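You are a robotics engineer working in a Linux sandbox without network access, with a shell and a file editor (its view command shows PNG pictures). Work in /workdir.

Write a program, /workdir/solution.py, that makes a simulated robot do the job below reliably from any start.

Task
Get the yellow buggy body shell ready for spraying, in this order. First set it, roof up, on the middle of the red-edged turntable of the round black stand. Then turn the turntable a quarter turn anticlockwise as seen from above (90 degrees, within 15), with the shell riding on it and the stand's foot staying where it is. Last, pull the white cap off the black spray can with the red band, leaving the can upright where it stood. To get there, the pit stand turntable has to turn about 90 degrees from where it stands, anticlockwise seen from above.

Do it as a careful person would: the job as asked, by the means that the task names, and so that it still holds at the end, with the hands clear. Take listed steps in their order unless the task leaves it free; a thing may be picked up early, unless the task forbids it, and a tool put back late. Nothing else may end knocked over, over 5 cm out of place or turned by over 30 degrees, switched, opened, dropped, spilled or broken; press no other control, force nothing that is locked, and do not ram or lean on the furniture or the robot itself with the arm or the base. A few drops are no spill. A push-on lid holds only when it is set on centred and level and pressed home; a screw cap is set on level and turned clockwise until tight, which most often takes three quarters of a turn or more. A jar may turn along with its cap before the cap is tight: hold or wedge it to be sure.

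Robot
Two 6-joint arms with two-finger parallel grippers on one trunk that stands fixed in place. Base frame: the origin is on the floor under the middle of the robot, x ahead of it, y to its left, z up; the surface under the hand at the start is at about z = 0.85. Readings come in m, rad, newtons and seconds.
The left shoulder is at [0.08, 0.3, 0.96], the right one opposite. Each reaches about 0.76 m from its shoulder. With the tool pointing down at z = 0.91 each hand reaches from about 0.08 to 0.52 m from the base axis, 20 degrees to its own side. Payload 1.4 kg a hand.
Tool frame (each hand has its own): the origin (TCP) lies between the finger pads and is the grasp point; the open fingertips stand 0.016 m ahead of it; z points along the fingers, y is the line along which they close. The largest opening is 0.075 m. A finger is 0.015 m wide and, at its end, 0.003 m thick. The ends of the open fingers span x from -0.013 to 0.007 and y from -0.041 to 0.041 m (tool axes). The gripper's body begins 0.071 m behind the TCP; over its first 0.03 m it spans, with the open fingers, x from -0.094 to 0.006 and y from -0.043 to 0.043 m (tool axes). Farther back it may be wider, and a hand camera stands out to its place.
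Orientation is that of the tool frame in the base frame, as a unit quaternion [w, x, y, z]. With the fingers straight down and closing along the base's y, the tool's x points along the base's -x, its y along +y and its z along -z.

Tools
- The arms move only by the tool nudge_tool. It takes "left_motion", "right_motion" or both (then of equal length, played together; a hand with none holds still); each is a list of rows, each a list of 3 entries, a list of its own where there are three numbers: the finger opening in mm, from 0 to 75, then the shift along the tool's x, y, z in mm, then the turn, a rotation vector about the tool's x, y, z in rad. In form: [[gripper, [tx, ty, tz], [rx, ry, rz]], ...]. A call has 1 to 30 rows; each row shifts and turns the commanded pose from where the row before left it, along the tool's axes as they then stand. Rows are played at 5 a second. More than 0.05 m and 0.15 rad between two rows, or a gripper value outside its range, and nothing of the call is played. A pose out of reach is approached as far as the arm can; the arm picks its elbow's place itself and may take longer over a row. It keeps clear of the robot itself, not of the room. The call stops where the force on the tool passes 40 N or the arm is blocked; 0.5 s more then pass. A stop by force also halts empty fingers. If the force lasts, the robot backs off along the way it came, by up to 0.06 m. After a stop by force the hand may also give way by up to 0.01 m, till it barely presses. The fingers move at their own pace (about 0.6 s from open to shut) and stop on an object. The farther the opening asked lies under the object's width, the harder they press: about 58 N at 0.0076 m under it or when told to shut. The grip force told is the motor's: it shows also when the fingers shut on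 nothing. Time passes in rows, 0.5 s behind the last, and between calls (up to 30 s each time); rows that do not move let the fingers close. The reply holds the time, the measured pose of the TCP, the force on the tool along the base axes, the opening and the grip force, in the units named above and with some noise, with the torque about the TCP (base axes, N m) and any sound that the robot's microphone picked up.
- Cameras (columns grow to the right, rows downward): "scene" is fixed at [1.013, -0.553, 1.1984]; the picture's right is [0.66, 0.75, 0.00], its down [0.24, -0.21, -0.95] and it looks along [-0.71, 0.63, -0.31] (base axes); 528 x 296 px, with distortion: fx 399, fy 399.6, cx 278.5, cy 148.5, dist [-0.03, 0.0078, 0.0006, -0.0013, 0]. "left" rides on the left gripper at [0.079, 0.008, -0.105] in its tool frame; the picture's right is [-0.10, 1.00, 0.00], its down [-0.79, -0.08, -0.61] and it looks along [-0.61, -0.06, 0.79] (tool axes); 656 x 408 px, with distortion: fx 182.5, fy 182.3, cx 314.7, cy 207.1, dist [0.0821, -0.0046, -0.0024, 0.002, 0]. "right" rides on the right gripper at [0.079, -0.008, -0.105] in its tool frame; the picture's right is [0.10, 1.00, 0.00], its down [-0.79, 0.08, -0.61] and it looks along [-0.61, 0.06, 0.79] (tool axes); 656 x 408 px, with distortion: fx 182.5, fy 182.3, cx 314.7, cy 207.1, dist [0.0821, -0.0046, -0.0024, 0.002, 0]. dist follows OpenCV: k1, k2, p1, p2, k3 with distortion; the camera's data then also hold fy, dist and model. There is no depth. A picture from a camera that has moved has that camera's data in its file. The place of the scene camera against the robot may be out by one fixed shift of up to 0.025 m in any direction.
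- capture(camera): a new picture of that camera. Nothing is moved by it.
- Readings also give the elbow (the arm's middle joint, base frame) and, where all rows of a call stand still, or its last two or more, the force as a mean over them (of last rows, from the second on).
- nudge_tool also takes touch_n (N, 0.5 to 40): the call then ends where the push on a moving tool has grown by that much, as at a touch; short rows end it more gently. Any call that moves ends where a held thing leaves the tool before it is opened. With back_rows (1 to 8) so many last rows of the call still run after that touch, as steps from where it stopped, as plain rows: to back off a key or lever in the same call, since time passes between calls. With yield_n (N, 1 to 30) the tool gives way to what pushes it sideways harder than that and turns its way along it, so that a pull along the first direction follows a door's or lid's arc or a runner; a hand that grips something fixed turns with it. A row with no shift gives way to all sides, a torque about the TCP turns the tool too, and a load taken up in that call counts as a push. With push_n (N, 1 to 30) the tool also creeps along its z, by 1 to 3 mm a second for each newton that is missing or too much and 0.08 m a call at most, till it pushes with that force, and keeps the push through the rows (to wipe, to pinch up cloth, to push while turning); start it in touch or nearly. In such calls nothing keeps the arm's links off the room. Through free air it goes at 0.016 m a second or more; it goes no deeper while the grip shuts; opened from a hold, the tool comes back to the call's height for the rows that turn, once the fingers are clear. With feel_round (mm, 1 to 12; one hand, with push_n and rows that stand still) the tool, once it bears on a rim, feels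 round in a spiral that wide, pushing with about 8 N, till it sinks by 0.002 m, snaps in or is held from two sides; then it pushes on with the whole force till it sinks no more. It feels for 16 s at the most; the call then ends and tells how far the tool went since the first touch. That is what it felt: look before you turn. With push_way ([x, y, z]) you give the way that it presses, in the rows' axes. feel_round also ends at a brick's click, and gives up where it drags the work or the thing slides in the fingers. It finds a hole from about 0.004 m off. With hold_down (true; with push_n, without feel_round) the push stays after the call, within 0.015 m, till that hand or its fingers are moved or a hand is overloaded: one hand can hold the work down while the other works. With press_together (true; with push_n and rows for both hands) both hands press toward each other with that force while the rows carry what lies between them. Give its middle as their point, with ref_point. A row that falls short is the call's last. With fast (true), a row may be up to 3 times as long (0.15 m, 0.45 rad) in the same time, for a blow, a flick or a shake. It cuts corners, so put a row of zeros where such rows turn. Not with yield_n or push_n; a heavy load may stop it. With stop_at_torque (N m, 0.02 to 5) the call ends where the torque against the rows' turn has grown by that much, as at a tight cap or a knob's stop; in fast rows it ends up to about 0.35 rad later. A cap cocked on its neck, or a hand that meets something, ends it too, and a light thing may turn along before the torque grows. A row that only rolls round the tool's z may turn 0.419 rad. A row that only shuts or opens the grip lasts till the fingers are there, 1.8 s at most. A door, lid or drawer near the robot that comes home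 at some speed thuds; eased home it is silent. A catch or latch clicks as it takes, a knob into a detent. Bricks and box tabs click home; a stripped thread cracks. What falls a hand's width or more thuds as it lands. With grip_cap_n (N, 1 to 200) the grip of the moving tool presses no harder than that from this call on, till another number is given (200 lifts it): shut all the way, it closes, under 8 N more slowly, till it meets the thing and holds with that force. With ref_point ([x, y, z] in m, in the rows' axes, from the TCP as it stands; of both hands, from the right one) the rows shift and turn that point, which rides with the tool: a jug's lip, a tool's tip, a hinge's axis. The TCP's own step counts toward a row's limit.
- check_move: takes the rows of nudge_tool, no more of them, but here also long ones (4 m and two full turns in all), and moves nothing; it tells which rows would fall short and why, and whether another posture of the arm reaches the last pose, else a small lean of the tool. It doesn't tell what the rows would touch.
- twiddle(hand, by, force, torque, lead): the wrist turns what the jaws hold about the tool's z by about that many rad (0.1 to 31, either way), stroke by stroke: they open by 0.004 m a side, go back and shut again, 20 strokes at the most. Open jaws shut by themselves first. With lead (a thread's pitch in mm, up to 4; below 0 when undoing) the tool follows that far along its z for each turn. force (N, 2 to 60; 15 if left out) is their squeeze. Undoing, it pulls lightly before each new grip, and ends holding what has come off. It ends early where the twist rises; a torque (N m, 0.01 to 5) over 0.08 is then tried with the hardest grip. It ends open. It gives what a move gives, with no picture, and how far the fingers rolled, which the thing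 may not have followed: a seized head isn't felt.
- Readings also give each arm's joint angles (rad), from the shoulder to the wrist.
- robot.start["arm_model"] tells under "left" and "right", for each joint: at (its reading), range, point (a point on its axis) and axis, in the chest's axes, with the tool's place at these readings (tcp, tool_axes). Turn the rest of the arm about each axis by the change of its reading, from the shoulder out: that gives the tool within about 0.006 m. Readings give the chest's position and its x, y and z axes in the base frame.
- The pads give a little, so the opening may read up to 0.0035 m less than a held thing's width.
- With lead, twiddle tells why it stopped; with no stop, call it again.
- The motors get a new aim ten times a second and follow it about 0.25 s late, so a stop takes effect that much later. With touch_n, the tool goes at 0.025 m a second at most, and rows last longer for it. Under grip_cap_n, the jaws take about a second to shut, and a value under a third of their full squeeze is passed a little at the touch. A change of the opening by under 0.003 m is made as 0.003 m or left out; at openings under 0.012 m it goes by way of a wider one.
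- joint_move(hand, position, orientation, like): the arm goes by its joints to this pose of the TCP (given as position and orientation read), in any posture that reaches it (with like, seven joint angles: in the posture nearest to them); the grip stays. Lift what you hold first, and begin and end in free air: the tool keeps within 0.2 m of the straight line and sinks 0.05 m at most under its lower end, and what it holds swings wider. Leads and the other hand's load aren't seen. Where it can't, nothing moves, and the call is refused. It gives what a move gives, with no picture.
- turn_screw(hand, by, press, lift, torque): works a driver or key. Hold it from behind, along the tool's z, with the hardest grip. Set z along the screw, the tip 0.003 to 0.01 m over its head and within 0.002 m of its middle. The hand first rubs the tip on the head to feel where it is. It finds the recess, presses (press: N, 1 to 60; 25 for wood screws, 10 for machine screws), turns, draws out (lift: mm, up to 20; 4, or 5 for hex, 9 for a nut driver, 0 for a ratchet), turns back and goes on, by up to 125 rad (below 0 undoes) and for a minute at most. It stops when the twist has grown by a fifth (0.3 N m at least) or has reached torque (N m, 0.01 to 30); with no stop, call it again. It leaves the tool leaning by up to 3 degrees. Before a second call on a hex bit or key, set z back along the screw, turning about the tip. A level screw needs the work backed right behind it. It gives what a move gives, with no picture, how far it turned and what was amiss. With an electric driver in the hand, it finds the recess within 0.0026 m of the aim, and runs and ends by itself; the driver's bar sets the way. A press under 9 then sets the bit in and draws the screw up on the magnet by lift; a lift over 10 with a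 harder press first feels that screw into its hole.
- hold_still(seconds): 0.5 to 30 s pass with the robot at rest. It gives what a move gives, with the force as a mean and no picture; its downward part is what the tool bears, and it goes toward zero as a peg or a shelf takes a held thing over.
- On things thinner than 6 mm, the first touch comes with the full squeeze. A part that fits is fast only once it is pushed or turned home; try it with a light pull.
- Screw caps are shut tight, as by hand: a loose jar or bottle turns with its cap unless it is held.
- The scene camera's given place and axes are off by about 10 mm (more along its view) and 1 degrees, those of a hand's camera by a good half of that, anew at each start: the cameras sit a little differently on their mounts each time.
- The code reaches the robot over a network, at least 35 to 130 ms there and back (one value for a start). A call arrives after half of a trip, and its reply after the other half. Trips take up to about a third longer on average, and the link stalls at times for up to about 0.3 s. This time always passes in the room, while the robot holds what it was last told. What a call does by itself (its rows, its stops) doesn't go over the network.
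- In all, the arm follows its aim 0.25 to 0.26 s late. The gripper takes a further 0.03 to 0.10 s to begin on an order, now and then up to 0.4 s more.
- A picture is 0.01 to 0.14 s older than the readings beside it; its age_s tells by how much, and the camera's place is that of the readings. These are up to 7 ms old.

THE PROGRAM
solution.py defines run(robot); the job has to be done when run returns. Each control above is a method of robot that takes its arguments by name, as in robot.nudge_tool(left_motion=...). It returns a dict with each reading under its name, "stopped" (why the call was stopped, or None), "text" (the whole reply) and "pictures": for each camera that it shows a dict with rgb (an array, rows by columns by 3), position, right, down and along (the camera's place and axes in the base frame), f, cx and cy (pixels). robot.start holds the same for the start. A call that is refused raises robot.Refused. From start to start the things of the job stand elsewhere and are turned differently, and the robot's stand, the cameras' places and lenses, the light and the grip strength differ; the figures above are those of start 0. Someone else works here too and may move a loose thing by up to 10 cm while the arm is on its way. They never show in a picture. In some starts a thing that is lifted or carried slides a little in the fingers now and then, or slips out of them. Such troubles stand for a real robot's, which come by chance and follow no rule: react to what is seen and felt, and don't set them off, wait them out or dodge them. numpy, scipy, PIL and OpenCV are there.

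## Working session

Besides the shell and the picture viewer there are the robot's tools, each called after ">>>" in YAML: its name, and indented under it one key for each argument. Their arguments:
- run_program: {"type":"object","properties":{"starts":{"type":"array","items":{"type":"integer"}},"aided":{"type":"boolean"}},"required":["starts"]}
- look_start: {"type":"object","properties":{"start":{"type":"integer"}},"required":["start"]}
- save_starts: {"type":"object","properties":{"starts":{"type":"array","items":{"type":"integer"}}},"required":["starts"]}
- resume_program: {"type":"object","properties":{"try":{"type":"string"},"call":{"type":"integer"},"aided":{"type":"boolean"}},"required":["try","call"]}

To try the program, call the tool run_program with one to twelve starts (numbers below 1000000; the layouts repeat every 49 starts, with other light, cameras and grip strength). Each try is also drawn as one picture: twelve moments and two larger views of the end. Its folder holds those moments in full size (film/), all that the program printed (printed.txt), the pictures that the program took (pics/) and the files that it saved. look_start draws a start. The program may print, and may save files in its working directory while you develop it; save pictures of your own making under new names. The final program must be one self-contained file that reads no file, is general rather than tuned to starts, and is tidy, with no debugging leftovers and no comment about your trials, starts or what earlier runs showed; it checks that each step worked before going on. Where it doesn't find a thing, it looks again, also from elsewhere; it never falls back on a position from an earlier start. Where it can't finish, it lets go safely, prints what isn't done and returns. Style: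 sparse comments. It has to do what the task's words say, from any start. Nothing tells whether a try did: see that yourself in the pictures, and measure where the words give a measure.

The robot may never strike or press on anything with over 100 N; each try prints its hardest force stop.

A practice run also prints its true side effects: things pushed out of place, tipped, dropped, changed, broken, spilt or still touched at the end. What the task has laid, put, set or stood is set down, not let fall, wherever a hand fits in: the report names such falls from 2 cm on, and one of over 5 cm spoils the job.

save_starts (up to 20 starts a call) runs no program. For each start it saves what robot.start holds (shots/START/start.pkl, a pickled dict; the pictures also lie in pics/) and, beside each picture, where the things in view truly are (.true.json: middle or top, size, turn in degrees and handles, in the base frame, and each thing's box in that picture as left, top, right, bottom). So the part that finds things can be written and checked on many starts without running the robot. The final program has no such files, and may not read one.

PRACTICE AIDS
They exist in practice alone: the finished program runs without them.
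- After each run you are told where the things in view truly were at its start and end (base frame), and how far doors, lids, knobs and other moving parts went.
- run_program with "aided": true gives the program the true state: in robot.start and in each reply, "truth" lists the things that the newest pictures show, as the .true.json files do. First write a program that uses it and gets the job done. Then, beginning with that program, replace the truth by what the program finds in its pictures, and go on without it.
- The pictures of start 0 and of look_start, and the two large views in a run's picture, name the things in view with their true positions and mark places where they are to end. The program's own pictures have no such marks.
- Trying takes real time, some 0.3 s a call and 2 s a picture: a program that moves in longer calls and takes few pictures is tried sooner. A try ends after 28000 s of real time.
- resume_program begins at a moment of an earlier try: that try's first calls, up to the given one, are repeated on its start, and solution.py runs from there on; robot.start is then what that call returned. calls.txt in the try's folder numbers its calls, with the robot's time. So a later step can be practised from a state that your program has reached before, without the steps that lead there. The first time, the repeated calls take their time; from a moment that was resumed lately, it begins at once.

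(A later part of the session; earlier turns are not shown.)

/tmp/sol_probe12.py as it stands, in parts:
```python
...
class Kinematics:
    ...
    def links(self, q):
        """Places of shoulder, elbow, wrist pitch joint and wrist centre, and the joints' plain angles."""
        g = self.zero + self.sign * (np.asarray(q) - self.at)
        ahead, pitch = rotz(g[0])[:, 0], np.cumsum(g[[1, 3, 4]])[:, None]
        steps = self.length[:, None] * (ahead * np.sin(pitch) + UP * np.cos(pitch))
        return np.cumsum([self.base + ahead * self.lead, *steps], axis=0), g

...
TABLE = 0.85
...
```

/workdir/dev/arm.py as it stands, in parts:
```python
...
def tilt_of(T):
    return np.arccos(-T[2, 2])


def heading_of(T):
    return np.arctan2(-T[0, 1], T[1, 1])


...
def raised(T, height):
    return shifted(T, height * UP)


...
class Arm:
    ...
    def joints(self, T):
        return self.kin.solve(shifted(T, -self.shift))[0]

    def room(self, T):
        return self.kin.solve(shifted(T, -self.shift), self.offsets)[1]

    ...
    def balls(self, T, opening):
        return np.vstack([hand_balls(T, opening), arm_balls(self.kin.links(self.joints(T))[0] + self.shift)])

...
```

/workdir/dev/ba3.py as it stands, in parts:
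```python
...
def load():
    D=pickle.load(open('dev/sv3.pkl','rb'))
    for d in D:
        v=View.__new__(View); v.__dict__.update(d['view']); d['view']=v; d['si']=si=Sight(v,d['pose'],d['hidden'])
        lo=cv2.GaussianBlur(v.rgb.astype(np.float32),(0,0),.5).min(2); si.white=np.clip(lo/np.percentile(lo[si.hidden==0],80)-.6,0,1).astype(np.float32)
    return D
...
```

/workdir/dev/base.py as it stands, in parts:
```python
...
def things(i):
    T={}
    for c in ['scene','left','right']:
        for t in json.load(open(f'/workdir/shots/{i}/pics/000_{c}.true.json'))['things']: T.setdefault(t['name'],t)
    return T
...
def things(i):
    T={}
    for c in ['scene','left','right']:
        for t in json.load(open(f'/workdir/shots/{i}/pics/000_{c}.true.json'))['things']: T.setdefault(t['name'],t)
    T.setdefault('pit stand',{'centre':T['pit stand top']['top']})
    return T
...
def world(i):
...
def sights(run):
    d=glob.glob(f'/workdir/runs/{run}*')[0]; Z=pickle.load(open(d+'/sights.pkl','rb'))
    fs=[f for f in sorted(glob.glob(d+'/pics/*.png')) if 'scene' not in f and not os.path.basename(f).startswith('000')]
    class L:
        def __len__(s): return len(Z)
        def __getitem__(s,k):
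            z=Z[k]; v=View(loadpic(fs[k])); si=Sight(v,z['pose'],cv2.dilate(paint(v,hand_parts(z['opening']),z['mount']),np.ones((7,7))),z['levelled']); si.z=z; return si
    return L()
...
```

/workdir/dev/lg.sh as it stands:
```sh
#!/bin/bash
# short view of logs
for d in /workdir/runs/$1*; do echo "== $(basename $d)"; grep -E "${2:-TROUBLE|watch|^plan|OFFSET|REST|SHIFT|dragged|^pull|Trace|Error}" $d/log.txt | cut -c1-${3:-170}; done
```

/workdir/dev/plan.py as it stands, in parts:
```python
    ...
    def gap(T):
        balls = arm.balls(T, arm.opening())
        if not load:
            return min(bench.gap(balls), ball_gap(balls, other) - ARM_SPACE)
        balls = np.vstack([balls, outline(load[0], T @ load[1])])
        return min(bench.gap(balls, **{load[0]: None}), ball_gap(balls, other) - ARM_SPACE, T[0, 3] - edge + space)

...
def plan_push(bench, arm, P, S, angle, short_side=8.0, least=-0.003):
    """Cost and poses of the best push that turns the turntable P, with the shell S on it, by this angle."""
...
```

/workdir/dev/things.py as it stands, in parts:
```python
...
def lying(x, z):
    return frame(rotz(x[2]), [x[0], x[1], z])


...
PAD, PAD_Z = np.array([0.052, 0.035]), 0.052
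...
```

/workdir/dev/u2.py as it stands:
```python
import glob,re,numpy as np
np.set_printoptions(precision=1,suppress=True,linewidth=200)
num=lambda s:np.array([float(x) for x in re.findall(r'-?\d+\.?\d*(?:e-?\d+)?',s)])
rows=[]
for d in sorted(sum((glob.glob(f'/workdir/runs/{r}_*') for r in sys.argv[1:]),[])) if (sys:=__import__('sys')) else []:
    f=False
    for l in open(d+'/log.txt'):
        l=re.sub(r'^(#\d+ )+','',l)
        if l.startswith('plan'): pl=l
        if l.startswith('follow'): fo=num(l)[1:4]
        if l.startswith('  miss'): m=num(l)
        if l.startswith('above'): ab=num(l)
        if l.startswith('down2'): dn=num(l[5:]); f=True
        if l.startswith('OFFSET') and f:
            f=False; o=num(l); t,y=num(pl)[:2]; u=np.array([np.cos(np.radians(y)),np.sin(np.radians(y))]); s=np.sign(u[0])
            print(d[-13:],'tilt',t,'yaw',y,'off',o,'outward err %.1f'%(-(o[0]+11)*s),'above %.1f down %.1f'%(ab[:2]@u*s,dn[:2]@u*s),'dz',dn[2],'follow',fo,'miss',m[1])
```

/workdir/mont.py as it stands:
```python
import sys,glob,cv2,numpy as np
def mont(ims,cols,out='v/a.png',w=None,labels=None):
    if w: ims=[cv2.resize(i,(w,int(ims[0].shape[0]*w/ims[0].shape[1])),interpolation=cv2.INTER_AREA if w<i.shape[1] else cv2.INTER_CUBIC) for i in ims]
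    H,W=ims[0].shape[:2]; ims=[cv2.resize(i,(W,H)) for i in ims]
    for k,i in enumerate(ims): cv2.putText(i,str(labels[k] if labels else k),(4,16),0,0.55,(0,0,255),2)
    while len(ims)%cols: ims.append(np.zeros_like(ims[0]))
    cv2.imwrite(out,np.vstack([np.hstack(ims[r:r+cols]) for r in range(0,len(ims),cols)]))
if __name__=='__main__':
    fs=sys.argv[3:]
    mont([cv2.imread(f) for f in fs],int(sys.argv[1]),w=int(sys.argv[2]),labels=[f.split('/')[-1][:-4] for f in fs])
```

```bash
cd /workdir; cat /tmp/dry_out.txt; awk '/not set on/,/cap is not off/' runs/072_start2048/log.txt | grep -v "SEND" | sed 's/lev True.*//' | cut -c1-170
```

```text
9  ok 177s cpu 57 gap ((-0.007), 'left', ['survey', 'rise']) ['plan None drag']
15  ok 153s cpu 13 gap ((0.001), 'left', ['survey', 'rise']) 
49 ok
===== the shell is not set on the turntable 39.2
#4 look right 
  spot stand [ 0.5238 -0.0497  0.8504] -179.7 
  spot can MISS
#5 look right 
  spot shell [ 0.4104 -0.3639  0.85  ] 111.7 
plan [  43. -130.] None
#6 look left 
  spot stand [ 0.523  -0.0499  0.8498] 179.9 
#7 look right 
follow share 0.9 shift [2.8 2.2 2. ] 0.2
  spot shell [ 0.4074 -0.3621  0.85  ] 111.8 
pinched dz -2.8 right t 74.1 p [ 0.4122 -0.3737  0.8897] lead [-1.9  0.1 -3.2] F [-1.6 -0.3  1.6] op 0.0458 
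skimmed 13.5 right t 79.5 p [ 0.4623 -0.2096  0.9032] lead [2.7 2.6 0.4] F [-5.6 -0.5 -1.4] op 0.0446 
#8 look right 
#9 look left 
  watch op 0.0444 share 0.91 [[20, 27], [17, 19]] stand [-0.2  0.3] miss [-2.7  4.5 -1.9] [-1.2 -0.6  0.4] 
  miss [ 4.5  2.7 -1.8]
above [-0.4  1.2  5.1]
down2 [1.4 1.7 2.4]
#10 look right 
  spot shell [ 0.519  -0.0537  0.902 ] -129.6 
counts [[8, 12], [17, 18]] dyaw -0.6 match 0.87 210
  spot stand [ 0.5233 -0.0549  0.85  ] -180.0 
  spot can [0.3843 0.1638 0.8495] -0.0 
  fused [0.3829 0.1684]
OFFSET [-1.9  4. ]
===== the turntable is not turned 102.0
TURNED -0.3 next 86.3
costs 21.23264224176786 21.8079413333709 True
push right [ 60. -32. -32. -32. -17.  -2.  13.  28.  43.  43.]
#11 look right 
  hover True [[13, 25], [17, 18]] [-0.3  1.7]
  push err [ -3.8  -6.5 -17.9] F [ 3.9  7.6 -0.2] finger at 138.1
  push err [ 0.1  0.9 -1.6] F [ 2.9  5.9 -2.1] finger at 149.8
  push err [-1.5 -0.2  4.8] F [-3.1 -3.7 -0.5] finger at 164.1
  push err [ 0.1 -0.2 -1.5] F [ 2.4  2.2 -2. ] finger at 178.4
  push err [-1.  -0.5 -1. ] F [ 0.9  2.7 -2.2] finger at -167.1
  push err [ 0.5  1.  -0.9] F [ 4.7  3.3 -1.8] finger at -152.6
  push err [ 0.1 -0.3  2.4] F [-2.8 -0.5  0.4] finger at -137.9
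#12 look right 
  leaning 1.22 1.21
  spot shell [ 0.5424 -0.0116  0.85  ] -75.7 
#13 look right 
  leaning 1.6 0
  spot shell [ 0.5185 -0.023   0.8856] -98.1 
#14 look right 
counts [[7, 16], [15, 18]] dyaw 6.3 match 0.78 763
  spot stand [ 0.5243 -0.0565  0.85  ] -89.4 
  spot can [0.3858 0.1632 0.8496] 0.0 
  fused [0.384  0.1682]
#15 look right 
  leaning 1.2 0
follow share 0.72 shift [-4.  -3.8  3. ] -0.2
  spot shell [ 0.5143 -0.0183  0.8855] -99.4 
plan [  49. -139.] None
#16 look left 
counts [[1, 1], [14, 14]] dyaw -8.6 match 0.0 15
  spot stand [ 0.523 -0.056  0.85 ] -89.4 
#17 look right 
follow share 0.77 shift [-0.2 -1.7 -0.7] -1.7
  spot shell [ 0.5132 -0.0183  0.884 ] -101.2 
pinched dz -2.4 right t 221.0 p [0.4989 0.0088 0.9136] lead [-1.6 -3.7 -6.9] F [-2.3 -1.6  0. ] op 0.0451 
#18 look right 
#19 look left 
  watch op 0.0442 share 0.89 [[29, 36], [20, 20]] stand [ 0.  -0.1] miss [-4.   1.5  0.3] [-1.2 -1.5 -0.5] 
  miss [3.3 2.6 0.4]
above [-0.3  0.1  7.3]
down2 [ 0.2 -0.4  3. ]
#20 look right 
  spot shell [ 0.5148 -0.0636  0.902 ] -139.5 
counts [[4, 5], [13, 16]] dyaw -2.9 match 0.66 86
  spot stand [ 0.5245 -0.0547  0.85  ] -89.4 
  spot can [0.3861 0.1646 0.8494] 0.0 
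  fused [0.3853 0.167 ]
OFFSET [-13.2  -0.4]
plan [  49. -139.] None
#21 look left 
  spot shell [ 0.5134 -0.0665  0.902 ] -138.5 
#22 look right 
follow share 0.83 shift [ 0.5  1.3 -0.5] 0.9
  spot shell [ 0.5152 -0.0649  0.902 ] -138.6 
pinched dz -3.8 right t 272.1 p [ 0.5234 -0.0577  0.9407] lead [ 3.2 -0.7 -2.3] F [-3.4 -1.1  0.3] op 0.0453 
#23 look right 
#24 look left 
  watch op 0.0444 share 0.86 [[10, 18], [15, 19]] stand [0.8 4.3] miss [ 4.8  7.8 -1.1] [-1.6 -1.4 -1. ] 
  miss [ 9.2 -0.2 -1.1]
above [-0.7  0.5  6.4]
down2 [1.4 0.3 1.8]
#25 look right 
  spot shell [ 0.5184 -0.0619  0.902 ] -140.2 
counts [[7, 7], [14, 16]] dyaw -2.9 match 0.7 101
  spot stand [ 0.5251 -0.0552  0.85  ] -89.4 
  spot can [0.3866 0.1642 0.8493] 0.0 
  fused [0.3861 0.1662]
OFFSET [-9.5 -0.9]
TURNED 90.3 next -86.3
costs 12.168058933797807 8.156906584047823 True
push right [60. 88. 88. 88. 88. 73. 73. 58. 43. 43.]
#26 look right 
  hover True [[10, 18], [15, 18]] [-2.7 -0.7]
  push err [0.1 0.3 0.5] F [ 8.9 -1.5 -0.2] finger at -49.3
  push err [-0.8  0.1  0.3] F [11.4 -0.8  0.1] finger at -68.0
  push err [-0.3 -1.3  0.4] F [11.1 -0.9 -0.3] finger at -80.4
  push err [-0.5 -0.3  0.7] F [ 4.2 -0.4 -1.4] finger at -94.8
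  push err [ 0.3 -0.  -0.8] F [ 4.6 -1.  -0.5] finger at -106.4
  push err [-1.   0.6  0.3] F [ 5.1  0.4 -0.6] finger at -120.6
  push err [-0.6  0.5  0.5] F [ 2.8 -0.4 -4. ] finger at -134.6
#27 look right 
  leaning 1.38 1.48
  spot shell [ 0.5195 -0.0554  0.902 ] 142.4 
counts [[9, 16], [17, 19]] dyaw -11.5 match 0.83 474
  spot stand [ 0.5239 -0.055   0.85  ] -178.2 
  spot can [0.3861 0.1644 0.8488] 0.0 
  fused [0.3863 0.1658]
OFFSET [-3.3 -3. ]
TURNED 1.4 next 84.6
costs 20.879543041173125 inf True
push right [52. 43. 43. 43. 58. 73. 88. 88. 88. 88.]
#28 look right 
  hover True [[8, 16], [17, 19]] [ 2.6 -1.2]
  push err [-3.6 -1.9 -3.4] F [-4.6 -2.9 -0.2] finger at -151.2
  push err [-0.4 -0.9 -1.8] F [-3.8 -0.9  0.9] finger at -139.2
  push err [ 1.4 -0.3 -0. ] F [-6.  -2.  -2.1] finger at -124.8
  push err [1.3 0.1 1.7] F [ 2.1 -1.3 -0.4] finger at -110.5
  push err [0.3 0.3 0.1] F [-3.3 -0.2 -2.1] finger at -96.4
  push err [1.7 2.5 3.3] F [10.1 -1.6  1.4] finger at -84.9
  push err [ 2.7 -0.6  4.7] F [-2.5 -1.5  1.3] finger at -73.4
#29 look right 
  spot shell [ 0.5446 -0.0633  0.902 ] -143.0 
counts [[0, 6], [10, 11]] dyaw 9.2 match 0.56 81
  spot stand [ 0.5522 -0.0566  0.85  ] -103.7 
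  spot can [0.386  0.1639 0.8491] 0.0 
  fused [0.3862 0.1653]
OFFSET [-10.1  -0.8]
TURNED 76.0 next 10.0
costs 14.642198046039953 14.797202434962271 True
push right [52. 86. 86. 71. 71.]
#30 look right 
  hover True [[5, 14], [18, 19]] [-2.3 -2.3]
  push err [-1.   1.  -1.2] F [-1.8 -0.6 -1.1] finger at -85.7
  push err [-0.6 -0.5 -0.8] F [ 6.2  0.2 -0.2] finger at -80.0
#31 look right 
  spot shell [ 0.5448 -0.0638  0.902 ] -142.8 
counts [[0, 6], [10, 11]] dyaw 9.7 match 0.58 82
  spot stand [ 0.5524 -0.057   0.85  ] -103.5 
  spot can MISS
OFFSET [-10.1  -0.8]
TURNED 76.2 next 9.8
costs 14.708583357491612 14.744679266971257 True
push right [52. 86. 86. 71. 71.]
#32 look right 
  hover True [[4, 14], [16, 18]] [-3.  -2.3]
  push err [-0.1 -0.1  0.6] F [12.1 -0.3  0. ] finger at -86.0
  push err [0.  0.2 0.8] F [ 5.7 -0.3  1. ] finger at -80.5
#33 look right 
  spot shell [ 0.5447 -0.0634  0.902 ] -142.6 
counts [[0, 6], [10, 12]] dyaw 10.3 match 0.58 80
  spot stand [ 0.5523 -0.0568  0.85  ] -103.2 
  spot can MISS
OFFSET [-10.   -0.7]
TURNED 76.4 next 9.6
costs 14.487301169824317 14.975270810795296 True
push right [52. 86. 86. 71. 71.]
#34 look right 
  hover True [[6, 12], [17, 18]] [-3.4  0.8]
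  push err [ 0.6 -0.2 -0.1] F [ 9.7 -0.8  0.4] finger at -86.0
  push err [-2.  -0.8 -1.3] F [-2.7 -1.1 -1.6] finger at -80.4
#35 look right 
  spot shell [ 0.5459 -0.0633  0.902 ] -138.1 
counts [[0, 6], [10, 12]] dyaw 9.2 match 0.64 79
  spot stand [ 0.5525 -0.0567  0.85  ] -98.7 
  spot can MISS
OFFSET [-9.3 -0.6]
===== the cap is not off the can 459.1
```

View /workdir/runs/072_start2048/film.png

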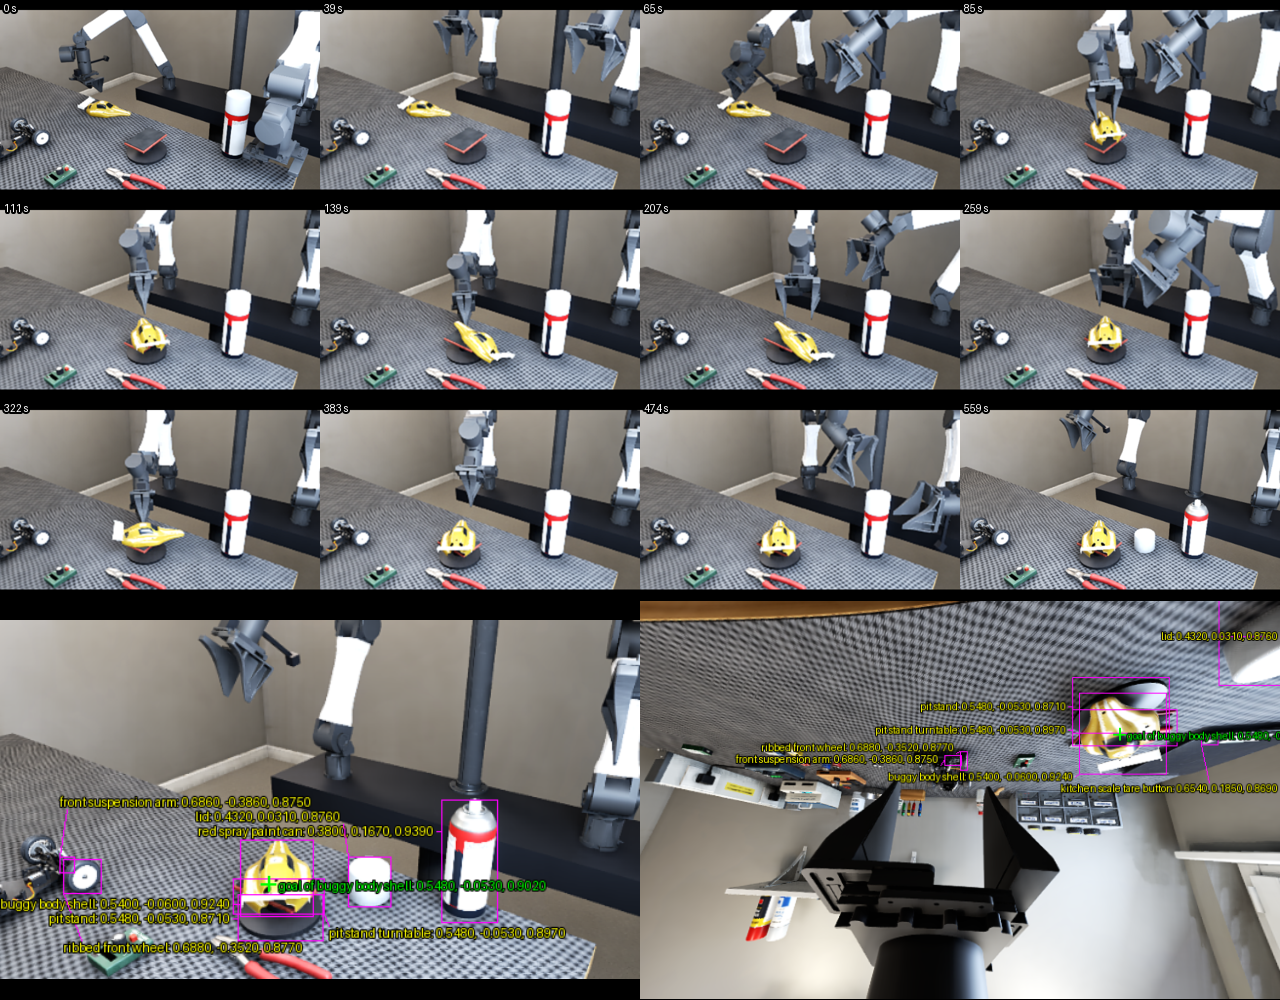

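```bash
cd /workdir && sed -n '/^def pushing/,/^def margin/p' dev/plan.py; grep -n "POOR_PUSH\b.*=\|COAST\b.*=" dev/plan.py; grep SEND runs/072_start2048/log.txt | cut -c1-250; python3 dev/u2.py 072 | cut -c1-150; dev/lg.sh 07[12] '^costs|^push ' 100 | paste -sd' ' | sed 's/== /\n/g; s/\([0-9]\.[0-9]\)[0-9]*/\1/g; s/  */ /g' | cut -c1-200
```

```text
def pushing(P, corner, way, tilt, heading, slack=0.0):
    """Pose of the shut hand that touches the turntable P by a corner, so as to turn it this way round."""
    long_side = corner[0] * corner[1] * way < 0
    a = np.arctan2(corner[1], corner[0]) + yaw(P) - way * np.radians(np.arange(0, 45, 0.5))
    ahead = rotz(heading)[:, 0]
    tcp = P[:3, 3] * [1, 1, 0] + UP * PUSH_Z - BLADE[0, 0] * ahead
    tcp = tcp + ((0.058 if long_side else 0.0605) + slack) * np.column_stack([np.cos(a), np.sin(a), 0 * a])
    free = (from_plate(apply(inv(P), tcp[:, None] + BLADE[:, :1] * ahead)) - BLADE[:, 1]).min(1) >= min(slack, 0.007) - 0.0005
    return aim(tcp[free.argmax()], tilt, heading) if free.any() else None


def plan_push(bench, arm, P, S, angle, short_side=8.0, least=-0.003):
    """Cost and poses of the best push that turns the turntable P, with the shell S on it, by this angle."""
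    if not angle:
        return 0, []
    way, riding = np.sign(angle), inv(P) @ S
    stages = [P @ frame(rotz(a)) for a in np.linspace(0, angle, int(abs(angle) / 0.27) + 2)]
    headings = arm.outward(P[:3, 3]) + np.radians(np.arange(-75, 76, 15))
    swerve = abs(headings[:, None] - headings)
    swerve = np.where(swerve < 0.3, 0.3 * swerve, np.inf)
    best = (np.inf, None)
    for corner, tilt in product(product([-PLATE[0], PLATE[0]], [-PLATE[1], PLATE[1]]), (0.75, 0.9, 1.05)):
        handicap = 0 if corner[0] * corner[1] * way < 0 else short_side
        if from_shell(apply(inv(riding), [[*corner, PAD_Z]]))[0] < least + 0.005 or handicap >= best[0]:
            continue

        def price(T, Q, heights=(0,)):
            if T is None or arm.room(T) < 0.02 or arm.room(raised(T, heights[-1])) < 0:
                return np.inf
            balls = arm.balls(T, 0)
            balls = np.vstack([balls + [0, 0, h, 0] for h in heights])
            gap = bench.gap(balls, stand=None, foot=Q, shell=None)
            graze = (from_shell(apply(inv(Q @ riding), balls[:, :3])) - balls[:, 3]).min() - 0.007 * (len(heights) > 1)
            return np.exp(2 - min(gap, graze) / 0.004) + 0.1 / (1 + 10 * arm.room(T)) if gap > 0.002 and graze > least else np.inf

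        entry = [pushing(P, corner, way, tilt, h, 0.01) for h in headings]
        total = np.array([price(T, P, PASSING) for T in entry])
        total += handicap + 40 * max(tilt - 0.85, 0) ** 2
        paths = [[T] for T in entry]
        for k, Q in enumerate(stages):
            turning = total + (swerve if k else np.where(swerve == 0, 0, np.inf))
            total, before = turning.min(1), turning.argmin(1)
            poses = [pushing(Q, corner, way, tilt, h) if t < best[0] else None for h, t in zip(headings, total)]
            total = total + [price(T, Q) for T in poses]
            paths = [paths[i] + [T] for i, T in zip(before, poses)]
        leave = [pushing(Q, corner, way, tilt, h, 0.01) if t < best[0] else None for h, t in zip(headings, total)]
        total = total + [price(T, Q, PASSING) for T in leave]
        if total.min() < best[0]:
            best = (total.min(), paths[total.argmin()] + [leave[total.argmin()]])
    return best


GRIP_PLACE, DRAG_PLACE, BALANCE, CARRY_HEIGHT, SKIM_HEIGHT = -0.012, -0.018, 0.009, 0.022, 0.017
ALIGNING = 0.1  # shutting fingers turn the lying shell into line with them by about this much at most
HOLD_TILTS = (0.15, 0.25, 0.35, 0.45, 0.55, 0.65, 0.75, 0.85, 0.92, 0.98, 1.04, 1.09, 1.15, 1.2)


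def margin(bench, arm, path, **changes):
96:PUSH_Z, COAST, POOR_PUSH = TABLE + 0.046, np.radians(4), 28
   SEND right 119.7 lead [-16.4 -20.9 -41. ] 0.168 | the right forearm leant on something, up to 9 N
   SEND right 120.6 lead [-20.6 -23.8 -53. ] 0.216 | the right forearm leant on something, up to 10 N
   SEND right 121.4 lead [-22.5 -24.9 -55.8] 0.234 | the right forearm leant on something, up to 11 N
   SEND right 122.7 lead [-2.2 -5.1 -9.6] 0.045 | the right forearm leant on something, up to 11 N
   SEND right 371.0 lead [ 3.5 -0.9  4.1] 0.005 | right hand out of reach, approached as far as the arm can: row 4 (row 4: joint 4 at its end (1 is at the shoulder); short by 0.006 m and 0.0 rad)
   SEND right 372.2 lead [ 4.3 -2.2  6.1] 0.012 | right hand out of reach, approached as far as the arm can: row 3 (row 3: joint 4 at its end (1 is at the shoulder); short by 0.016 m and 0.0 rad)
   SEND left 495.0 lead [-29.2  -1.  -55. ] 0.295 | 
   SEND right 497.0 lead [ 5.9 10.7 42.5] 0.13 | 
   SEND right 498.4 lead [ 1.5  1.2 19.8] 0.043 | heard: pop
072_start2045 tilt 49.0 yaw -130.0 off [-10.2   3. ] outward err 0.8 above -1.1 down -0.1 dz 2.9 follow [1.8 2.5 2.3] miss -0.9
072_start2046 tilt 43.0 yaw -130.0 off [-10.1   2.3] outward err 0.9 above 0.3 down -0.0 dz 2.2 follow [-3.3 -4.2 -0. ] miss 0.1
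072_start2047 tilt 53.0 yaw -129.0 off [-7.9 -1.3] outward err 3.1 above -0.2 down 0.2 dz 3.1 follow [ 2.5 -0.1  2. ] miss 1.8
072_start2048 tilt 43.0 yaw -130.0 off [-1.9  4. ] outward err 9.1 above 0.7 down 2.2 dz 2.4 follow [2.8 2.2 2. ] miss 2.7
072_start2048 tilt 49.0 yaw -139.0 off [-13.2  -0.4] outward err -2.2 above -0.2 down -0.1 dz 3.0 follow [-0.2 -1.7 -0.7] miss 2.6
072_start2048 tilt 49.0 yaw -139.0 off [-9.5 -0.9] outward err 1.5 above -0.2 down 1.3 dz 1.8 follow [ 0.5  1.3 -0.5] miss -0.2
072_start2049 tilt 56.0 yaw -130.0 off [-7.8 -2.8] outward err 3.2 above -0.6 down 1.4 dz 2.6 follow [ 2.3 -1.5  2.2] miss 1.6
072_start2050 tilt 56.0 yaw -130.0 off [-5.9 -4.5] outward err 5.1 above -0.6 down 0.8 dz 3.4 follow [ 1.4 -1.2 -0. ] miss -2.1
072_start2051 tilt 53.0 yaw -130.0 off [-4.7  0.1] outward err 6.3 above 0.1 down 1.0 dz 2.5 follow [2.2 1.  1.6] miss 3.1
072_start2052 tilt 56.0 yaw -130.0 off [-9.6  4.3] outward err 1.4 above 0.1 down 1.5 dz 2.8 follow [-2.1  1.4  1.5] miss -1.0
072_start2053 tilt 56.0 yaw 50.0 off [-6.9 -1.2] outward err -4.1 above 0.4 down -1.2 dz 0.8 follow [-0.3 -0.   0.4] miss -3.3
072_start2054 tilt 60.0 yaw 50.0 off [-14.    0.6] outward err 3.0 above 0.8 down 1.5 dz 5.3 follow [-2.3  2.7 -1.2] miss 0.7
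072_start2055 tilt 53.0 yaw 51.0 off [-8.9  3.6] outward err -2.1 above -1.0 down 0.4 dz 2.9 follow [-0.7  2.4  0.2] miss 0.6
072_start2056 tilt 43.0 yaw 50.0 off [-16.2  -3. ] outward err 5.2 above -0.8 down 3.4 dz 7.3 follow [-2.9  2.5  0.4] miss 2.0
072_start2056 tilt 53.0 yaw 50.0 off [-7.1  0.4] outward err -3.9 above 0.5 down -0.1 dz 1.1 follow [-3.1 -0.9  0.9] miss -3.5

071_start2033 costs 7.5 8.9 True push right [ 52. -20. -20. -20. -20. -5. 10. 25. 40. 40.] 
071_start2034 costs 6.2 6.3 True push right [ 52. -19. -19. -19. -19. -4. 11. 26. 41. 41.] 
071_start2035 costs 6.3 inf True push right [ 52. -25. -25. -25. -10. 5. 20. 35. 35. 35.] 
071_start2036 costs 7.3 7.5 True push right [ 52. -33. -33. -18. -3. 12. 27. 27. 42. 42.] 
071_start2037 costs 6.6 7.0 True push right [52. -3. -3. -3. -3. 12. 27. 42. 42. 42.] 
071_start2038 costs 3.3 3.3 True push right [ 52. -19. -19. -19. -19. -4. 11. 11. 11. 11.] 
071_start2039 costs 6.5 6.4 True push right [ 52. -14. -14. -14. -14. 1. 16. 31. 31. 31.] 
071_start2040 costs 6.9 6.9 True push right [ 52. -15. -15. -15. -15. 0. 15. 30. 30. 30.] 
071_start2041 costs 5.7 6.0 True push right [ 52. -37. -37. -37. -22. -7. 8. 23. 38. 38.] 
071_start2042 costs 9.0 10.6 True push right [ 52. -21. -21. -21. -6. 9. 24. 39. 39. 39.] 
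071_start2043 costs 10.6 12.1 True push right [ 52. -25. -25. -25. -10. 5. 5. 20. 35. 35.] 
071_start2044 costs 6.1 6.4 True push right [ 52. -20. -20. -20. -5. 10. 25. 40. 40. 40.] 
072_start2045 costs 16.6 16.8 True push right [ 52. -19. -19. -19. -19. -4. 11. 26. 41. 41.] 
072_start2046 costs 14.0 14.6 True push right [ 52. -19. -19. -19. -19. -4. 11. 26. 41. 41.] 
072_start2047 costs 6.2 6.3 True push right [ 52. -19. -19. -19. -19. -4. 11. 26. 41. 41.] 
072_start2048 costs 21.2 21.8 True push right [ 60. -32. -32. -32. -17. -2. 13. 28. 43. 43.] costs 12.1 8.1 True push right [60. 88. 88. 88. 88. 73. 73. 58. 43. 43.] costs 20.8 inf True push right [52
072_start2049 costs 4.3 5.9 True push right [ 52. -25. -25. -25. -10. 5. 20. 35. 35. 35.] 
072_start2050 costs 3.0 4.5 True push right [ 52. -10. -10. -10. -10. 5. 20. 20. 20. 20.] 
072_start2051 costs 8.3 9.8 True push right [ 52. -39. -39. -24. -9. -9. 6. 21. 36. 36.] 
072_start2052 costs 22.2 inf True push right [ 60. -24. -24. -24. -9. 6. 21. 36. 51. 51.] 
072_start2053 costs 11.3 12.5 True push right [ 52. -37. -37. -22. -7. 8. 23. 38. 38. 38.] 
072_start2054 costs 7.1 7.6 True push right [ 52. -21. -21. -21. -6. 9. 24. 39. 39. 39.] 
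072_start2055 costs 3.7 3.9 True push right [52. -6. -6. -6. -6. 9. 24. 24. 24. 24.] 
072_start2056 costs 7.4 8.2 True push right [ 52. -40. -40. -25. -10. 5. 20. 35. 35. 35.] costs 0.7 0.9 True push right [43. 20. 20. 20. 20. 20. 20.]
```

```bash
cd /workdir && sed -n '/    def room/,/^class\|^def [a-z]/p' dev/arm.py | head -70; sed -n '/^class Kin/,/^def \|^class [A-JL-Z]/p' dev/kin.py | head -120; grep -n "11[5-9]\.\|12[0-3]\." runs/072_start2048/calls.txt | cut -c1-200
```

```text
    def room(self, T):
        return self.kin.solve(shifted(T, -self.shift), self.offsets)[1]

    def reaching(self, T, most=0.15):
        """The pose T, leaning outward by as much more as it takes to reach it."""
        leaning = (T @ frame(rot([0, -a, 0])) for a in np.arange(0, most + 0.001, 0.015))
        return next((U for U in leaning if self.room(U) > 0.1), T)

    def outward(self, p):
        return np.arctan2(*(p - self.kin.base)[1::-1])

    def balls(self, T, opening):
        return np.vstack([hand_balls(T, opening), arm_balls(self.kin.links(self.joints(T))[0] + self.shift)])

    def hidden(self, opening):
        return cv2.dilate(paint(self.lens, hand_parts(opening), self.mount), np.ones((7, 7)))

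    def sight(self, view, calibrate=True):
        if calibrate and len(self.shots) < 6:
            self.shots.append((view, self.opening()))
            self.mount = fit_mount(self.shots, self.given_mount)[0]
        camera, area = level(view, self.pose() @ self.mount)
        agrees = area > 0.006 and self.learn(camera, min(area / 0.02, 1))
        pose = self.pose() @ self.mount
        if agrees and area > 0.011:
            pose = frame(camera[:3, :3], [*pose[:2, 3], camera[2, 3]])
        self.dbg = (area, agrees)
        return Sight(view, pose, self.hidden(self.opening()), agrees and area > 0.011)

    def learn(self, camera, weight):
        """Fits the errors of the readings to this camera pose and to earlier ones; tells whether it agrees with them."""
        def miss(x):
            C = raised(self.kin.turned(self.reading(), x[:7]), x[7]) @ self.mount
            return weight * np.r_[camera[2, 3] - C[2, 3], rotvec(camera[:3, :3] @ C[:3, :3].T)] / LEVEL_SPREAD

        x, before = np.r_[self.offsets, self.shift[2]], self.pose()
        J = np.column_stack([(miss(x) - miss(x + 1e-5 * e)) / 1e-5 for e in np.eye(8)])
        self.dbg_miss = miss(x) / weight * LEVEL_SPREAD
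        surprise = miss(x) @ np.linalg.solve(J @ self.spread @ J.T + np.eye(4), miss(x))
        self.clues = self.clues[-14:] + [np.column_stack([J, miss(x) + J @ x])]
        clues = np.array(self.clues)
        for k in range(4):
            misfit = ((clues @ np.r_[x, -1]) ** 2).sum(1)
            misfit[-1] = misfit[-1] if k else surprise
            trust = 1 / (1 + misfit / 40) ** 2
            N = np.einsum("n,nai,naj->ij", trust * np.r_[np.ones(len(clues) - 1), 3], clues, clues)
            self.spread = np.linalg.inv(N[:8, :8] + np.diag(READING_SPREAD ** -2))
            x = self.spread @ N[:8, 8]
        self.offsets, self.shift[2] = x[:7], x[7]
        self.shift[:2] += (before - self.pose())[:2, 3]
        return trust[-1] > 0.4

    def look(self, calibrate=False):
        return self.sight(View(self.robot.capture(camera=self.side)["pictures"][self.side]), calibrate)

    def send(self, commands, step=0.02, turn=0.08, rest=0, **options):
        """Moves the commanded pose through these poses; gives the reason if the arm was stopped."""
        poses = [self.command]
        for T in commands:
            poses += spaced(poses[-1], T, step, turn)
        steps = [inv(A) @ B for A, B in zip(poses, poses[1:])] + [np.eye(4)] * rest
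        rows = [[float(self.grip), (1000 * D[:3, 3]).tolist(), rotvec(D[:3, :3]).tolist()] for D in steps]
        self.command = poses[-1]
        for i in range(0, len(rows), 30):
            self.latest.update(self.robot.nudge_tool(**{self.side + "_motion": rows[i:i + 30]}, **options))
            # A row that falls short ends the call, and the command stays where the arm could get to.
            short = re.search(r"out of reach.*?\(row (\d+):.*?short by ([\d.]+) m", self.latest["text"])
            self.fell_short = bool(short)
            if short:
                A, B = (poses[min(i + int(short[1]) - k, len(poses) - 1)] for k in (0, 1))
class Kinematics:
    """Closed-form model of one arm, taken from the robot's own description of it."""

    def __init__(self, model, chest):
        self.at = np.array(model["at"])
        self.range = np.array(model["range"])
        P = apply(chest, model["point"])
        A = np.array(model["axis"]) @ chest[:3, :3].T
        tcp = apply(chest, model["tcp"])
        axes = chest[:3, :3] @ np.array(model["tool_axes"]).T
        self.base = np.array([P[0, 0], P[0, 1], P[1, 2]])
        side = unit(A[1])
        ahead = np.cross(side, UP)
        self.azimuth = np.arctan2(ahead[1], ahead[0])
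        wrist = P[6] + A[6] * np.dot(P[5] - P[6], A[6])
        self.lead = np.dot(P[1] - self.base, ahead)
        links = [P[3] - P[1], P[4] - P[3], wrist - P[4]]
        self.length = np.array([np.hypot(v @ ahead, v[2]) for v in links])
        self.offset = (tcp - wrist) @ axes
        self.sign = np.array([np.sign(A[0, 2]), 1, 0, 1, 1, np.sign(A[5] @ ahead), np.sign(A[6] @ axes[:, 2])])
        pitch = [np.arctan2(v @ ahead, v[2]) for v in links]
        self.bend = wrap(self._split(axes, self.azimuth)[0] - pitch[2])
        _, swing, roll = self._split(axes, self.azimuth)
        self.zero = np.array([self.azimuth, pitch[0], 0, pitch[1] - pitch[0], wrap(pitch[2] - pitch[1]), swing, roll])

    @staticmethod
    def _split(R, azimuth):
        M = rotz(-azimuth) @ R
        pitch = np.arctan2(M[0, 2], M[2, 2]) % (2 * np.pi)
        swing = np.arcsin(np.clip(M[1, 2], -1, 1))
        return pitch, swing, np.arctan2(M[1, 0], M[1, 1])

    def solve(self, T, offsets=0.0):
        """Joint angles for a tool pose and the least distance (rad) of their readings from a limit; below 0 if out of reach."""
        w = T[:3, 3] - T[:3, :3] @ self.offset - self.base
        azimuth = np.arctan2(w[1], w[0])
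        pitch, swing, roll = self._split(T[:3, :3], azimuth)
        pitch -= self.bend
        a, b, c = self.length
        r = np.hypot(w[0], w[1]) - self.lead - c * np.sin(pitch)
        h = w[2] - c * np.cos(pitch)
        cos_elbow = (r * r + h * h - a * a - b * b) / (2 * a * b)
        elbow = np.arccos(np.clip(cos_elbow, -1, 1))
        upper = np.arctan2(r, h) - np.arctan2(b * np.sin(elbow), a + b * np.cos(elbow))
        angles = np.array([azimuth, upper, 0, elbow, pitch - upper - elbow, swing, roll])
        q = self.at + self.sign * wrap(angles - self.zero)
        room = np.delete(np.minimum(q - offsets - self.range[:, 0], self.range[:, 1] - q + offsets), 2).min()
        return q, min(room, 5 * (np.hypot(w[0], w[1]) - 0.16), elbow - 0.25 if cos_elbow < 1 else 0.75 - cos_elbow)

    def links(self, q):
        """Places of shoulder, elbow, wrist pitch joint and wrist centre, and the joints' plain angles."""
        g = self.zero + self.sign * (np.asarray(q) - self.at)
        ahead, pitch = rotz(g[0])[:, 0], np.cumsum(g[[1, 3, 4]])[:, None]
        steps = self.length[:, None] * (ahead * np.sin(pitch) + UP * np.cos(pitch))
        return np.cumsum([self.base + ahead * self.lead, *steps], axis=0), g

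    def tool(self, q):
        places, g = self.links(q)
        R = rotz(g[0]) @ rot([0, g[[1, 3, 4]].sum() + self.bend, 0]) @ rot([-g[5], 0, 0]) @ rotz(g[6])
        return frame(R, places[-1] + R @ self.offset)

    def turned(self, T, angles):
        """The pose that the tool comes to from T when the joints turn by these angles."""
        q = self.solve(T)[0]
        return self.tool(q + angles) @ inv(self.tool(q)) @ T

    def bearing(self, T, force):
        """The pose to command so that the soft joints rest at T and exert this force there."""
        q = self.solve(T)[0]
        lever = np.array([self.tool(q + e * 1e-5)[:3, 3] - self.tool(q)[:3, 3] for e in np.eye(7)]) / 1e-5
        return self.turned(T, lever @ force / STIFFNESS)
48:48 115.3 s nudge_tool
49:49 115.4 s capture
50:50 117.1 s nudge_tool
51:51 118.1 s nudge_tool
52:52 119.7 s nudge_tool
53:53 120.6 s nudge_tool
54:54 121.4 s nudge_tool
55:55 122.7 s nudge_tool
56:56 123.9 s nudge_tool
```

```bash
cd /workdir && cat dev/bench.py | sed -n 1,140p | cut -c1-220
```

```text
WALL_SPACE, SILL_SPACE, SILL_Z = 0.21, 0.14, 1.07
CAP_HEIGHT = CAP_Z[1] - CAP_Z[0]
WING_POINTS = np.array(list(product(np.linspace(-0.1035, -0.077, 5), np.linspace(-0.0435, 0.0435, 15), (0.026, 0.035, 0.043))))
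SHELL_TREE = cKDTree(np.vstack([SKIN.reshape(-1, 3), WING_POINTS]))
OUTLINES = {
    "shell": np.vstack([SKIN[0, ::3, ::24].reshape(-1, 3), SKIN[1, ::6, 12], WING_POINTS[WING_POINTS[:, 2] != 0.035][::3], *WING[1:]]),
    "stand": np.vstack([circle(FOOT_RADIUS, 0, 16)[0], rectangle(PLATE, PAD_Z, [-1, 0, 1])[0]]),
    "can": np.vstack([circle(CAN_RADIUS, z, 12)[0] for z in np.linspace(0, CAP_Z[1], 6)]),
    "cap": np.vstack([circle(CAN_RADIUS, z, 16)[0] for z in (0, CAP_HEIGHT)])}


def beyond(*overshoots):
    """Signed distance from a solid, given how far points lie beyond each of its bounds."""
    d = np.array(overshoots)
    return np.sqrt((np.maximum(d, 0) ** 2).sum(0)) + np.minimum(d.max(0), 0)


def from_post(P, radius, top):
    return beyond(np.hypot(P[..., 0], P[..., 1]) - radius, P[..., 2] - top)


def from_plate(P):
    return beyond(abs(P[..., 0]) - PLATE[0], abs(P[..., 1]) - PLATE[1], abs(P[..., 2] - PAD_Z + 0.005) - 0.005)


def from_foot(P):
    return np.minimum(from_post(P, FOOT_RADIUS, 0.012), from_post(P, 0.022, PLATE_Z[0]))


def from_stand(P):
    return np.minimum(from_foot(P), from_plate(P))


def from_shell(P):
    d = beyond(abs(P[:, 0]) - 0.104, abs(P[:, 1]) - 0.05, abs(P[:, 2] - 0.023) - 0.023)
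    near = d < 0.045
    d[near] = SHELL_TREE.query(P[near])[0]
    return d


SHAPES = {"shell": from_shell, "stand": from_stand, "foot": from_foot,
          "can": partial(from_post, radius=CAN_RADIUS, top=CAP_Z[1]), "cap": partial(from_post, radius=CAN_RADIUS, top=CAP_HEIGHT)}


def outline(name, T):
    P = apply(T, OUTLINES[name])
    return np.column_stack([P, np.zeros(len(P))])


def ball_gap(A, B):
    return (cdist(A[:, :3], B[:, :3]) - A[:, 3:] - B[:, 3]).min()


class Bench:
    """What is known of the bench: the poses of the things on it and where its mat lies bare."""

    def __init__(self):
        self.things, self.eyes = {}, {}
        self.bare = np.zeros(CELLS.shape[:2], bool)
        self.left_end = 0.3
        self.doubt, self.random = 0, np.random.default_rng(0)

    def whim(self):
        """A random cost that makes plans come out differently after a failure."""
        return self.doubt * self.random.random()

    def changed(self, **changes):
        """A bench like this one, with other poses for some things, or None to leave them out."""
        other = copy(self)
        other.things = {name: T for name, T in {**self.things, **changes}.items() if T is not None}
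        return other

    def note(self, sight, keep=True):
        if sight.levelled:
            self.left_end = MAT_Y[sight.bare.any(0)].max(initial=self.left_end)
            self.bare |= keep & (sight.bare > 0)

    def front(self):
        return MAT_X[self.bare.any(1)].min(initial=1)

    def footprint(self, name, margin, shadow=False):
        """Cells of the mat under a thing, with a margin; and those that it hid from the last look at it."""
        P = apply(self.things[name], OUTLINES[name])
        if shadow:
            eye = self.eyes[name]
            P = np.vstack([P, P + (P - eye) * np.minimum((P[:, 2:] - TABLE) / np.maximum(eye[2] - P[:, 2:], 1e-3), 0.4)])
        mask = cv2.fillConvexPoly(np.zeros(self.bare.shape, np.uint8), cv2.convexHull(on_map(P).round().astype(np.int32)), 1)
        return cv2.distanceTransform(1 - mask, cv2.DIST_L2, 3) * CELL <= margin

    def free_depth(self, *lifted):
        """Gives a function for how deep points lie within free mat; the places of the lifted things count as free."""
        free = self.bare.copy()
        for name in lifted:
            free |= self.footprint(name, 0.016, shadow=name == "shell")
        for name in self.things.keys() - set(lifted):
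            free &= ~self.footprint(name, 0)
        free = cv2.morphologyEx(free.astype(np.uint8), cv2.MORPH_CLOSE, np.ones((3, 3)))
        depth = cv2.distanceTransform(np.pad(free[1:-1, 1:-1], 1), cv2.DIST_L2, 3) * CELL
        return lambda P: sample(depth, on_map(P))

    def things_gap(self, balls, **changes):
        """Least distance of the balls from the things."""
        return min([(SHAPES[name](apply(inv(T), balls[:, :3])) - balls[:, 3]).min()
                    for name, T in self.changed(**changes).things.items()], default=1.0)

    def gap(self, balls, **changes):
        """The same with the bench top, and with the wall and the window's sill beyond the bench's left end."""
        y, z = self.left_end - balls[:, 1], balls[:, 2]
        bounds = np.min([z - TABLE, y + WALL_SPACE, beyond(y + SILL_SPACE, SILL_Z - z)], axis=0)
        return min((bounds - balls[:, 3]).min(), self.things_gap(balls, **changes))
```

```bash
cd /workdir && export OMP_NUM_THREADS=1 && sed -n '/^def hand_balls/,/^class /p' dev/arm.py dev/hand.py dev/body.py | head -50; grep -n "def arm_balls" -B3 -A14 dev/*.py | grep -v "_c[0-9]\|[0-9].py" | cut -c1-200 | head -40; cat > dev/u3.py <<'E'
exec(open('/workdir/dev/base.py').read())
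B,L,R=world(2048%49)
P=lying([.5233,-.0549,np.radians(-180)],TABLE); S=lying([.519,-.0537,np.radians(-129.6)],TABLE+PAD_Z)
B.things.update(stand=P,shell=S)
cost,path=plan_push(B,R,P,S,np.radians(86.3)); print(cost,[round(np.degrees(heading_of(T))) for T in path],np.degrees(tilt_of(path[0])))
for T in [raised(path[0],.03)]+path[:4]:
    q=R.joints(T); print(T[:3,3],q.round(2),round(R.room(T),3)); print(R.kin.links(q)[0].round(3).tolist(), 'gap',round(B.gap(R.balls(T,0),stand=None,shell=None),3))
print(R.kin.range)
P=lying([.5239,-.055,np.radians(-178.2)],TABLE); S=lying([.5195,-.0554,np.radians(142.4)],TABLE+PAD_Z)
cost,path=plan_push(B,R,P,S,np.radians(84.6)); print(cost,[round(np.degrees(heading_of(T))) for T in path],np.degrees(tilt_of(path[0])))
for T in path: print(T[:3,3],R.joints(T).round(2),round(R.room(T),3))
E
python3 dev/u3.py; ls runs/072_start2048/film | head -30
```

```text
def hand_balls(T, opening):
    finger = FINGER_BALLS + [0, opening / 2, 0, 0]
    return moved(T, np.vstack([finger, finger * [1, -1, 1, 1], BODY_BALLS]))


def arm_balls(joints):
    _, elbow, pitch, wrist = joints
    motor = wrist + 0.065 * unit(wrist - pitch)
    u = np.linspace(0, 1, 7)[:, None]
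    return np.column_stack([np.vstack([elbow + (pitch - elbow) * u, pitch + (motor - pitch) * u]), np.full(14, 0.04)])
dev/body.py-27-    return moved(T, np.vstack([finger, finger * [1, -1, 1, 1], BODY_BALLS]))
dev/body.py-28-
dev/body.py-29-
dev/body.py:30:def arm_balls(joints):
dev/body.py-31-    _, elbow, pitch, wrist = joints
dev/body.py-32-    motor = wrist + 0.065 * unit(wrist - pitch)
dev/body.py-33-    u = np.linspace(0, 1, 7)[:, None]
dev/body.py-34-    return np.column_stack([np.vstack([elbow + (pitch - elbow) * u, pitch + (motor - pitch) * u]), np.full(14, 0.04)])
21.400863930682807 [-32, -32, -32, -17, -2, 13, 28, 43, 43] 60.160568488736445
[ 0.4634 -0.0015  0.926 ] [0.88 0.77 0.   1.15 0.99 2.61 1.32] 0.5
[[0.073, -0.285, 0.96], [0.19, -0.142, 1.149], [0.349, 0.051, 1.119], [0.36, 0.064, 1.047]] gap 0.021
[ 0.4634 -0.0015  0.896 ] [0.88 0.8  0.   1.23 0.89 2.61 1.32] 0.5
[[0.073, -0.285, 0.96], [0.193, -0.139, 1.144], [0.349, 0.051, 1.089], [0.36, 0.064, 1.017]] gap 0.014
[ 0.4703 -0.0087  0.896 ] [0.86 0.78 0.   1.26 0.84 2.6  1.28] 0.505
[[0.073, -0.285, 0.96], [0.194, -0.144, 1.147], [0.354, 0.042, 1.089], [0.367, 0.056, 1.017]] gap 0.014
[ 0.4618 -0.0205  0.896 ] [0.86 0.72 0.   1.37 0.79 2.6  1.27] 0.506
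[[0.073, -0.285, 0.96], [0.187, -0.153, 1.158], [0.346, 0.03, 1.088], [0.358, 0.044, 1.017]] gap 0.014
[ 0.4551 -0.037   0.896 ] [0.82 0.48 0.   1.82 0.19 2.47 0.8 ] 0.64
[[0.074, -0.286, 0.96], [0.156, -0.197, 1.195], [0.308, -0.034, 1.076], [0.338, -0.001, 1.017]] gap 0.014
[[-2.5831  3.0194]
 [-1.5359  2.0595]
 [ 0.      0.    ]
 [ 0.0349  3.0543]
 [-1.5359  1.5359]
 [ 0.0349  3.1067]
 [-2.0595  2.0595]]
20.848751190086926 [43, 43, 43, 58, 73, 88, 88, 88, 88] 51.56620156177409
[ 0.4527 -0.0969  0.896 ] [ 0.4   0.21  0.    2.17 -0.11  1.3  -0.22] 0.883
[ 0.4594 -0.0879  0.896 ] [ 0.41  0.24  0.    2.13 -0.11  1.31 -0.21] 0.924
[ 0.467  -0.1007  0.896 ] [ 0.37  0.25  0.    2.12 -0.09  1.28 -0.24] 0.936
[ 0.48   -0.1133  0.896 ] [ 0.27  0.34  0.    1.98  0.08  1.01 -0.52] 0.977
[ 0.4957 -0.1223  0.896 ] [ 0.19  0.48  0.    1.72  0.4   0.81 -0.86] 0.774
[ 0.5131 -0.1271  0.896 ] [ 0.16  0.71  0.    1.33  0.87  0.69 -1.27] 0.659
[ 0.528  -0.1278  0.896 ] [ 0.15  0.77  0.    1.21  0.93  0.69 -1.28] 0.608
[ 0.5425 -0.1249  0.896 ] [ 0.15  0.84  0.    1.09  0.98  0.69 -1.27] 0.556
[ 0.5509 -0.1324  0.896 ] [ 0.13  0.89  0.    1.01  1.04  0.69 -1.3 ] 0.498
00_0s.png
01_39s.png
02_65s.png
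03_85s.png
04_111s.png
05_139s.png
06_207s.png
07_259s.png
08_322s.png
09_383s.png
10_474s.png
11_559s.png
```

```bash
cd /workdir && cp solution.py /tmp/sol_job.py && cat > solution.py <<'E'
def run(robot):
    for c in ("scene", "left", "right"):
        r = robot.capture(camera=c)
    print(r["text"])
E
awk '$2>345 && $2<385' runs/072_start2048/calls.txt | tr '\n' ';'; python3 - <<'E'
import pickle
Z=pickle.load(open('/workdir/runs/072_start2048/sights.pkl','rb'))
print([(k,z['t']) for k,z in enumerate(Z) if 25<k<32])
E
```

```text
161 346.2 s nudge_tool;162 346.3 s capture;163 348.0 s nudge_tool;164 348.8 s nudge_tool;165 350.2 s nudge_tool;166 351.0 s nudge_tool;167 352.1 s nudge_tool;168 352.9 s nudge_tool;169 354.3 s nudge_tool;170 355.1 s nudge_tool;171 356.7 s nudge_tool;172 357.5 s nudge_tool;173 359.1 s nudge_tool;174 360.0 s nudge_tool;175 361.6 s nudge_tool;176 363.1 s nudge_tool;177 363.9 s nudge_tool;178 365.4 s nudge_tool;179 366.2 s nudge_tool;180 367.2 s nudge_tool;181 368.0 s nudge_tool;182 369.6 s nudge_tool;183 371.0 s nudge_tool;184 372.2 s nudge_tool;185 373.6 s nudge_tool;186 377.0 s nudge_tool;187 377.1 s capture;188 383.4 s nudge_tool;[(26, 303.1), (27, 329.9), (28, 346.2), (29, 377.0), (30, 386.7), (31, 403.9)]
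```

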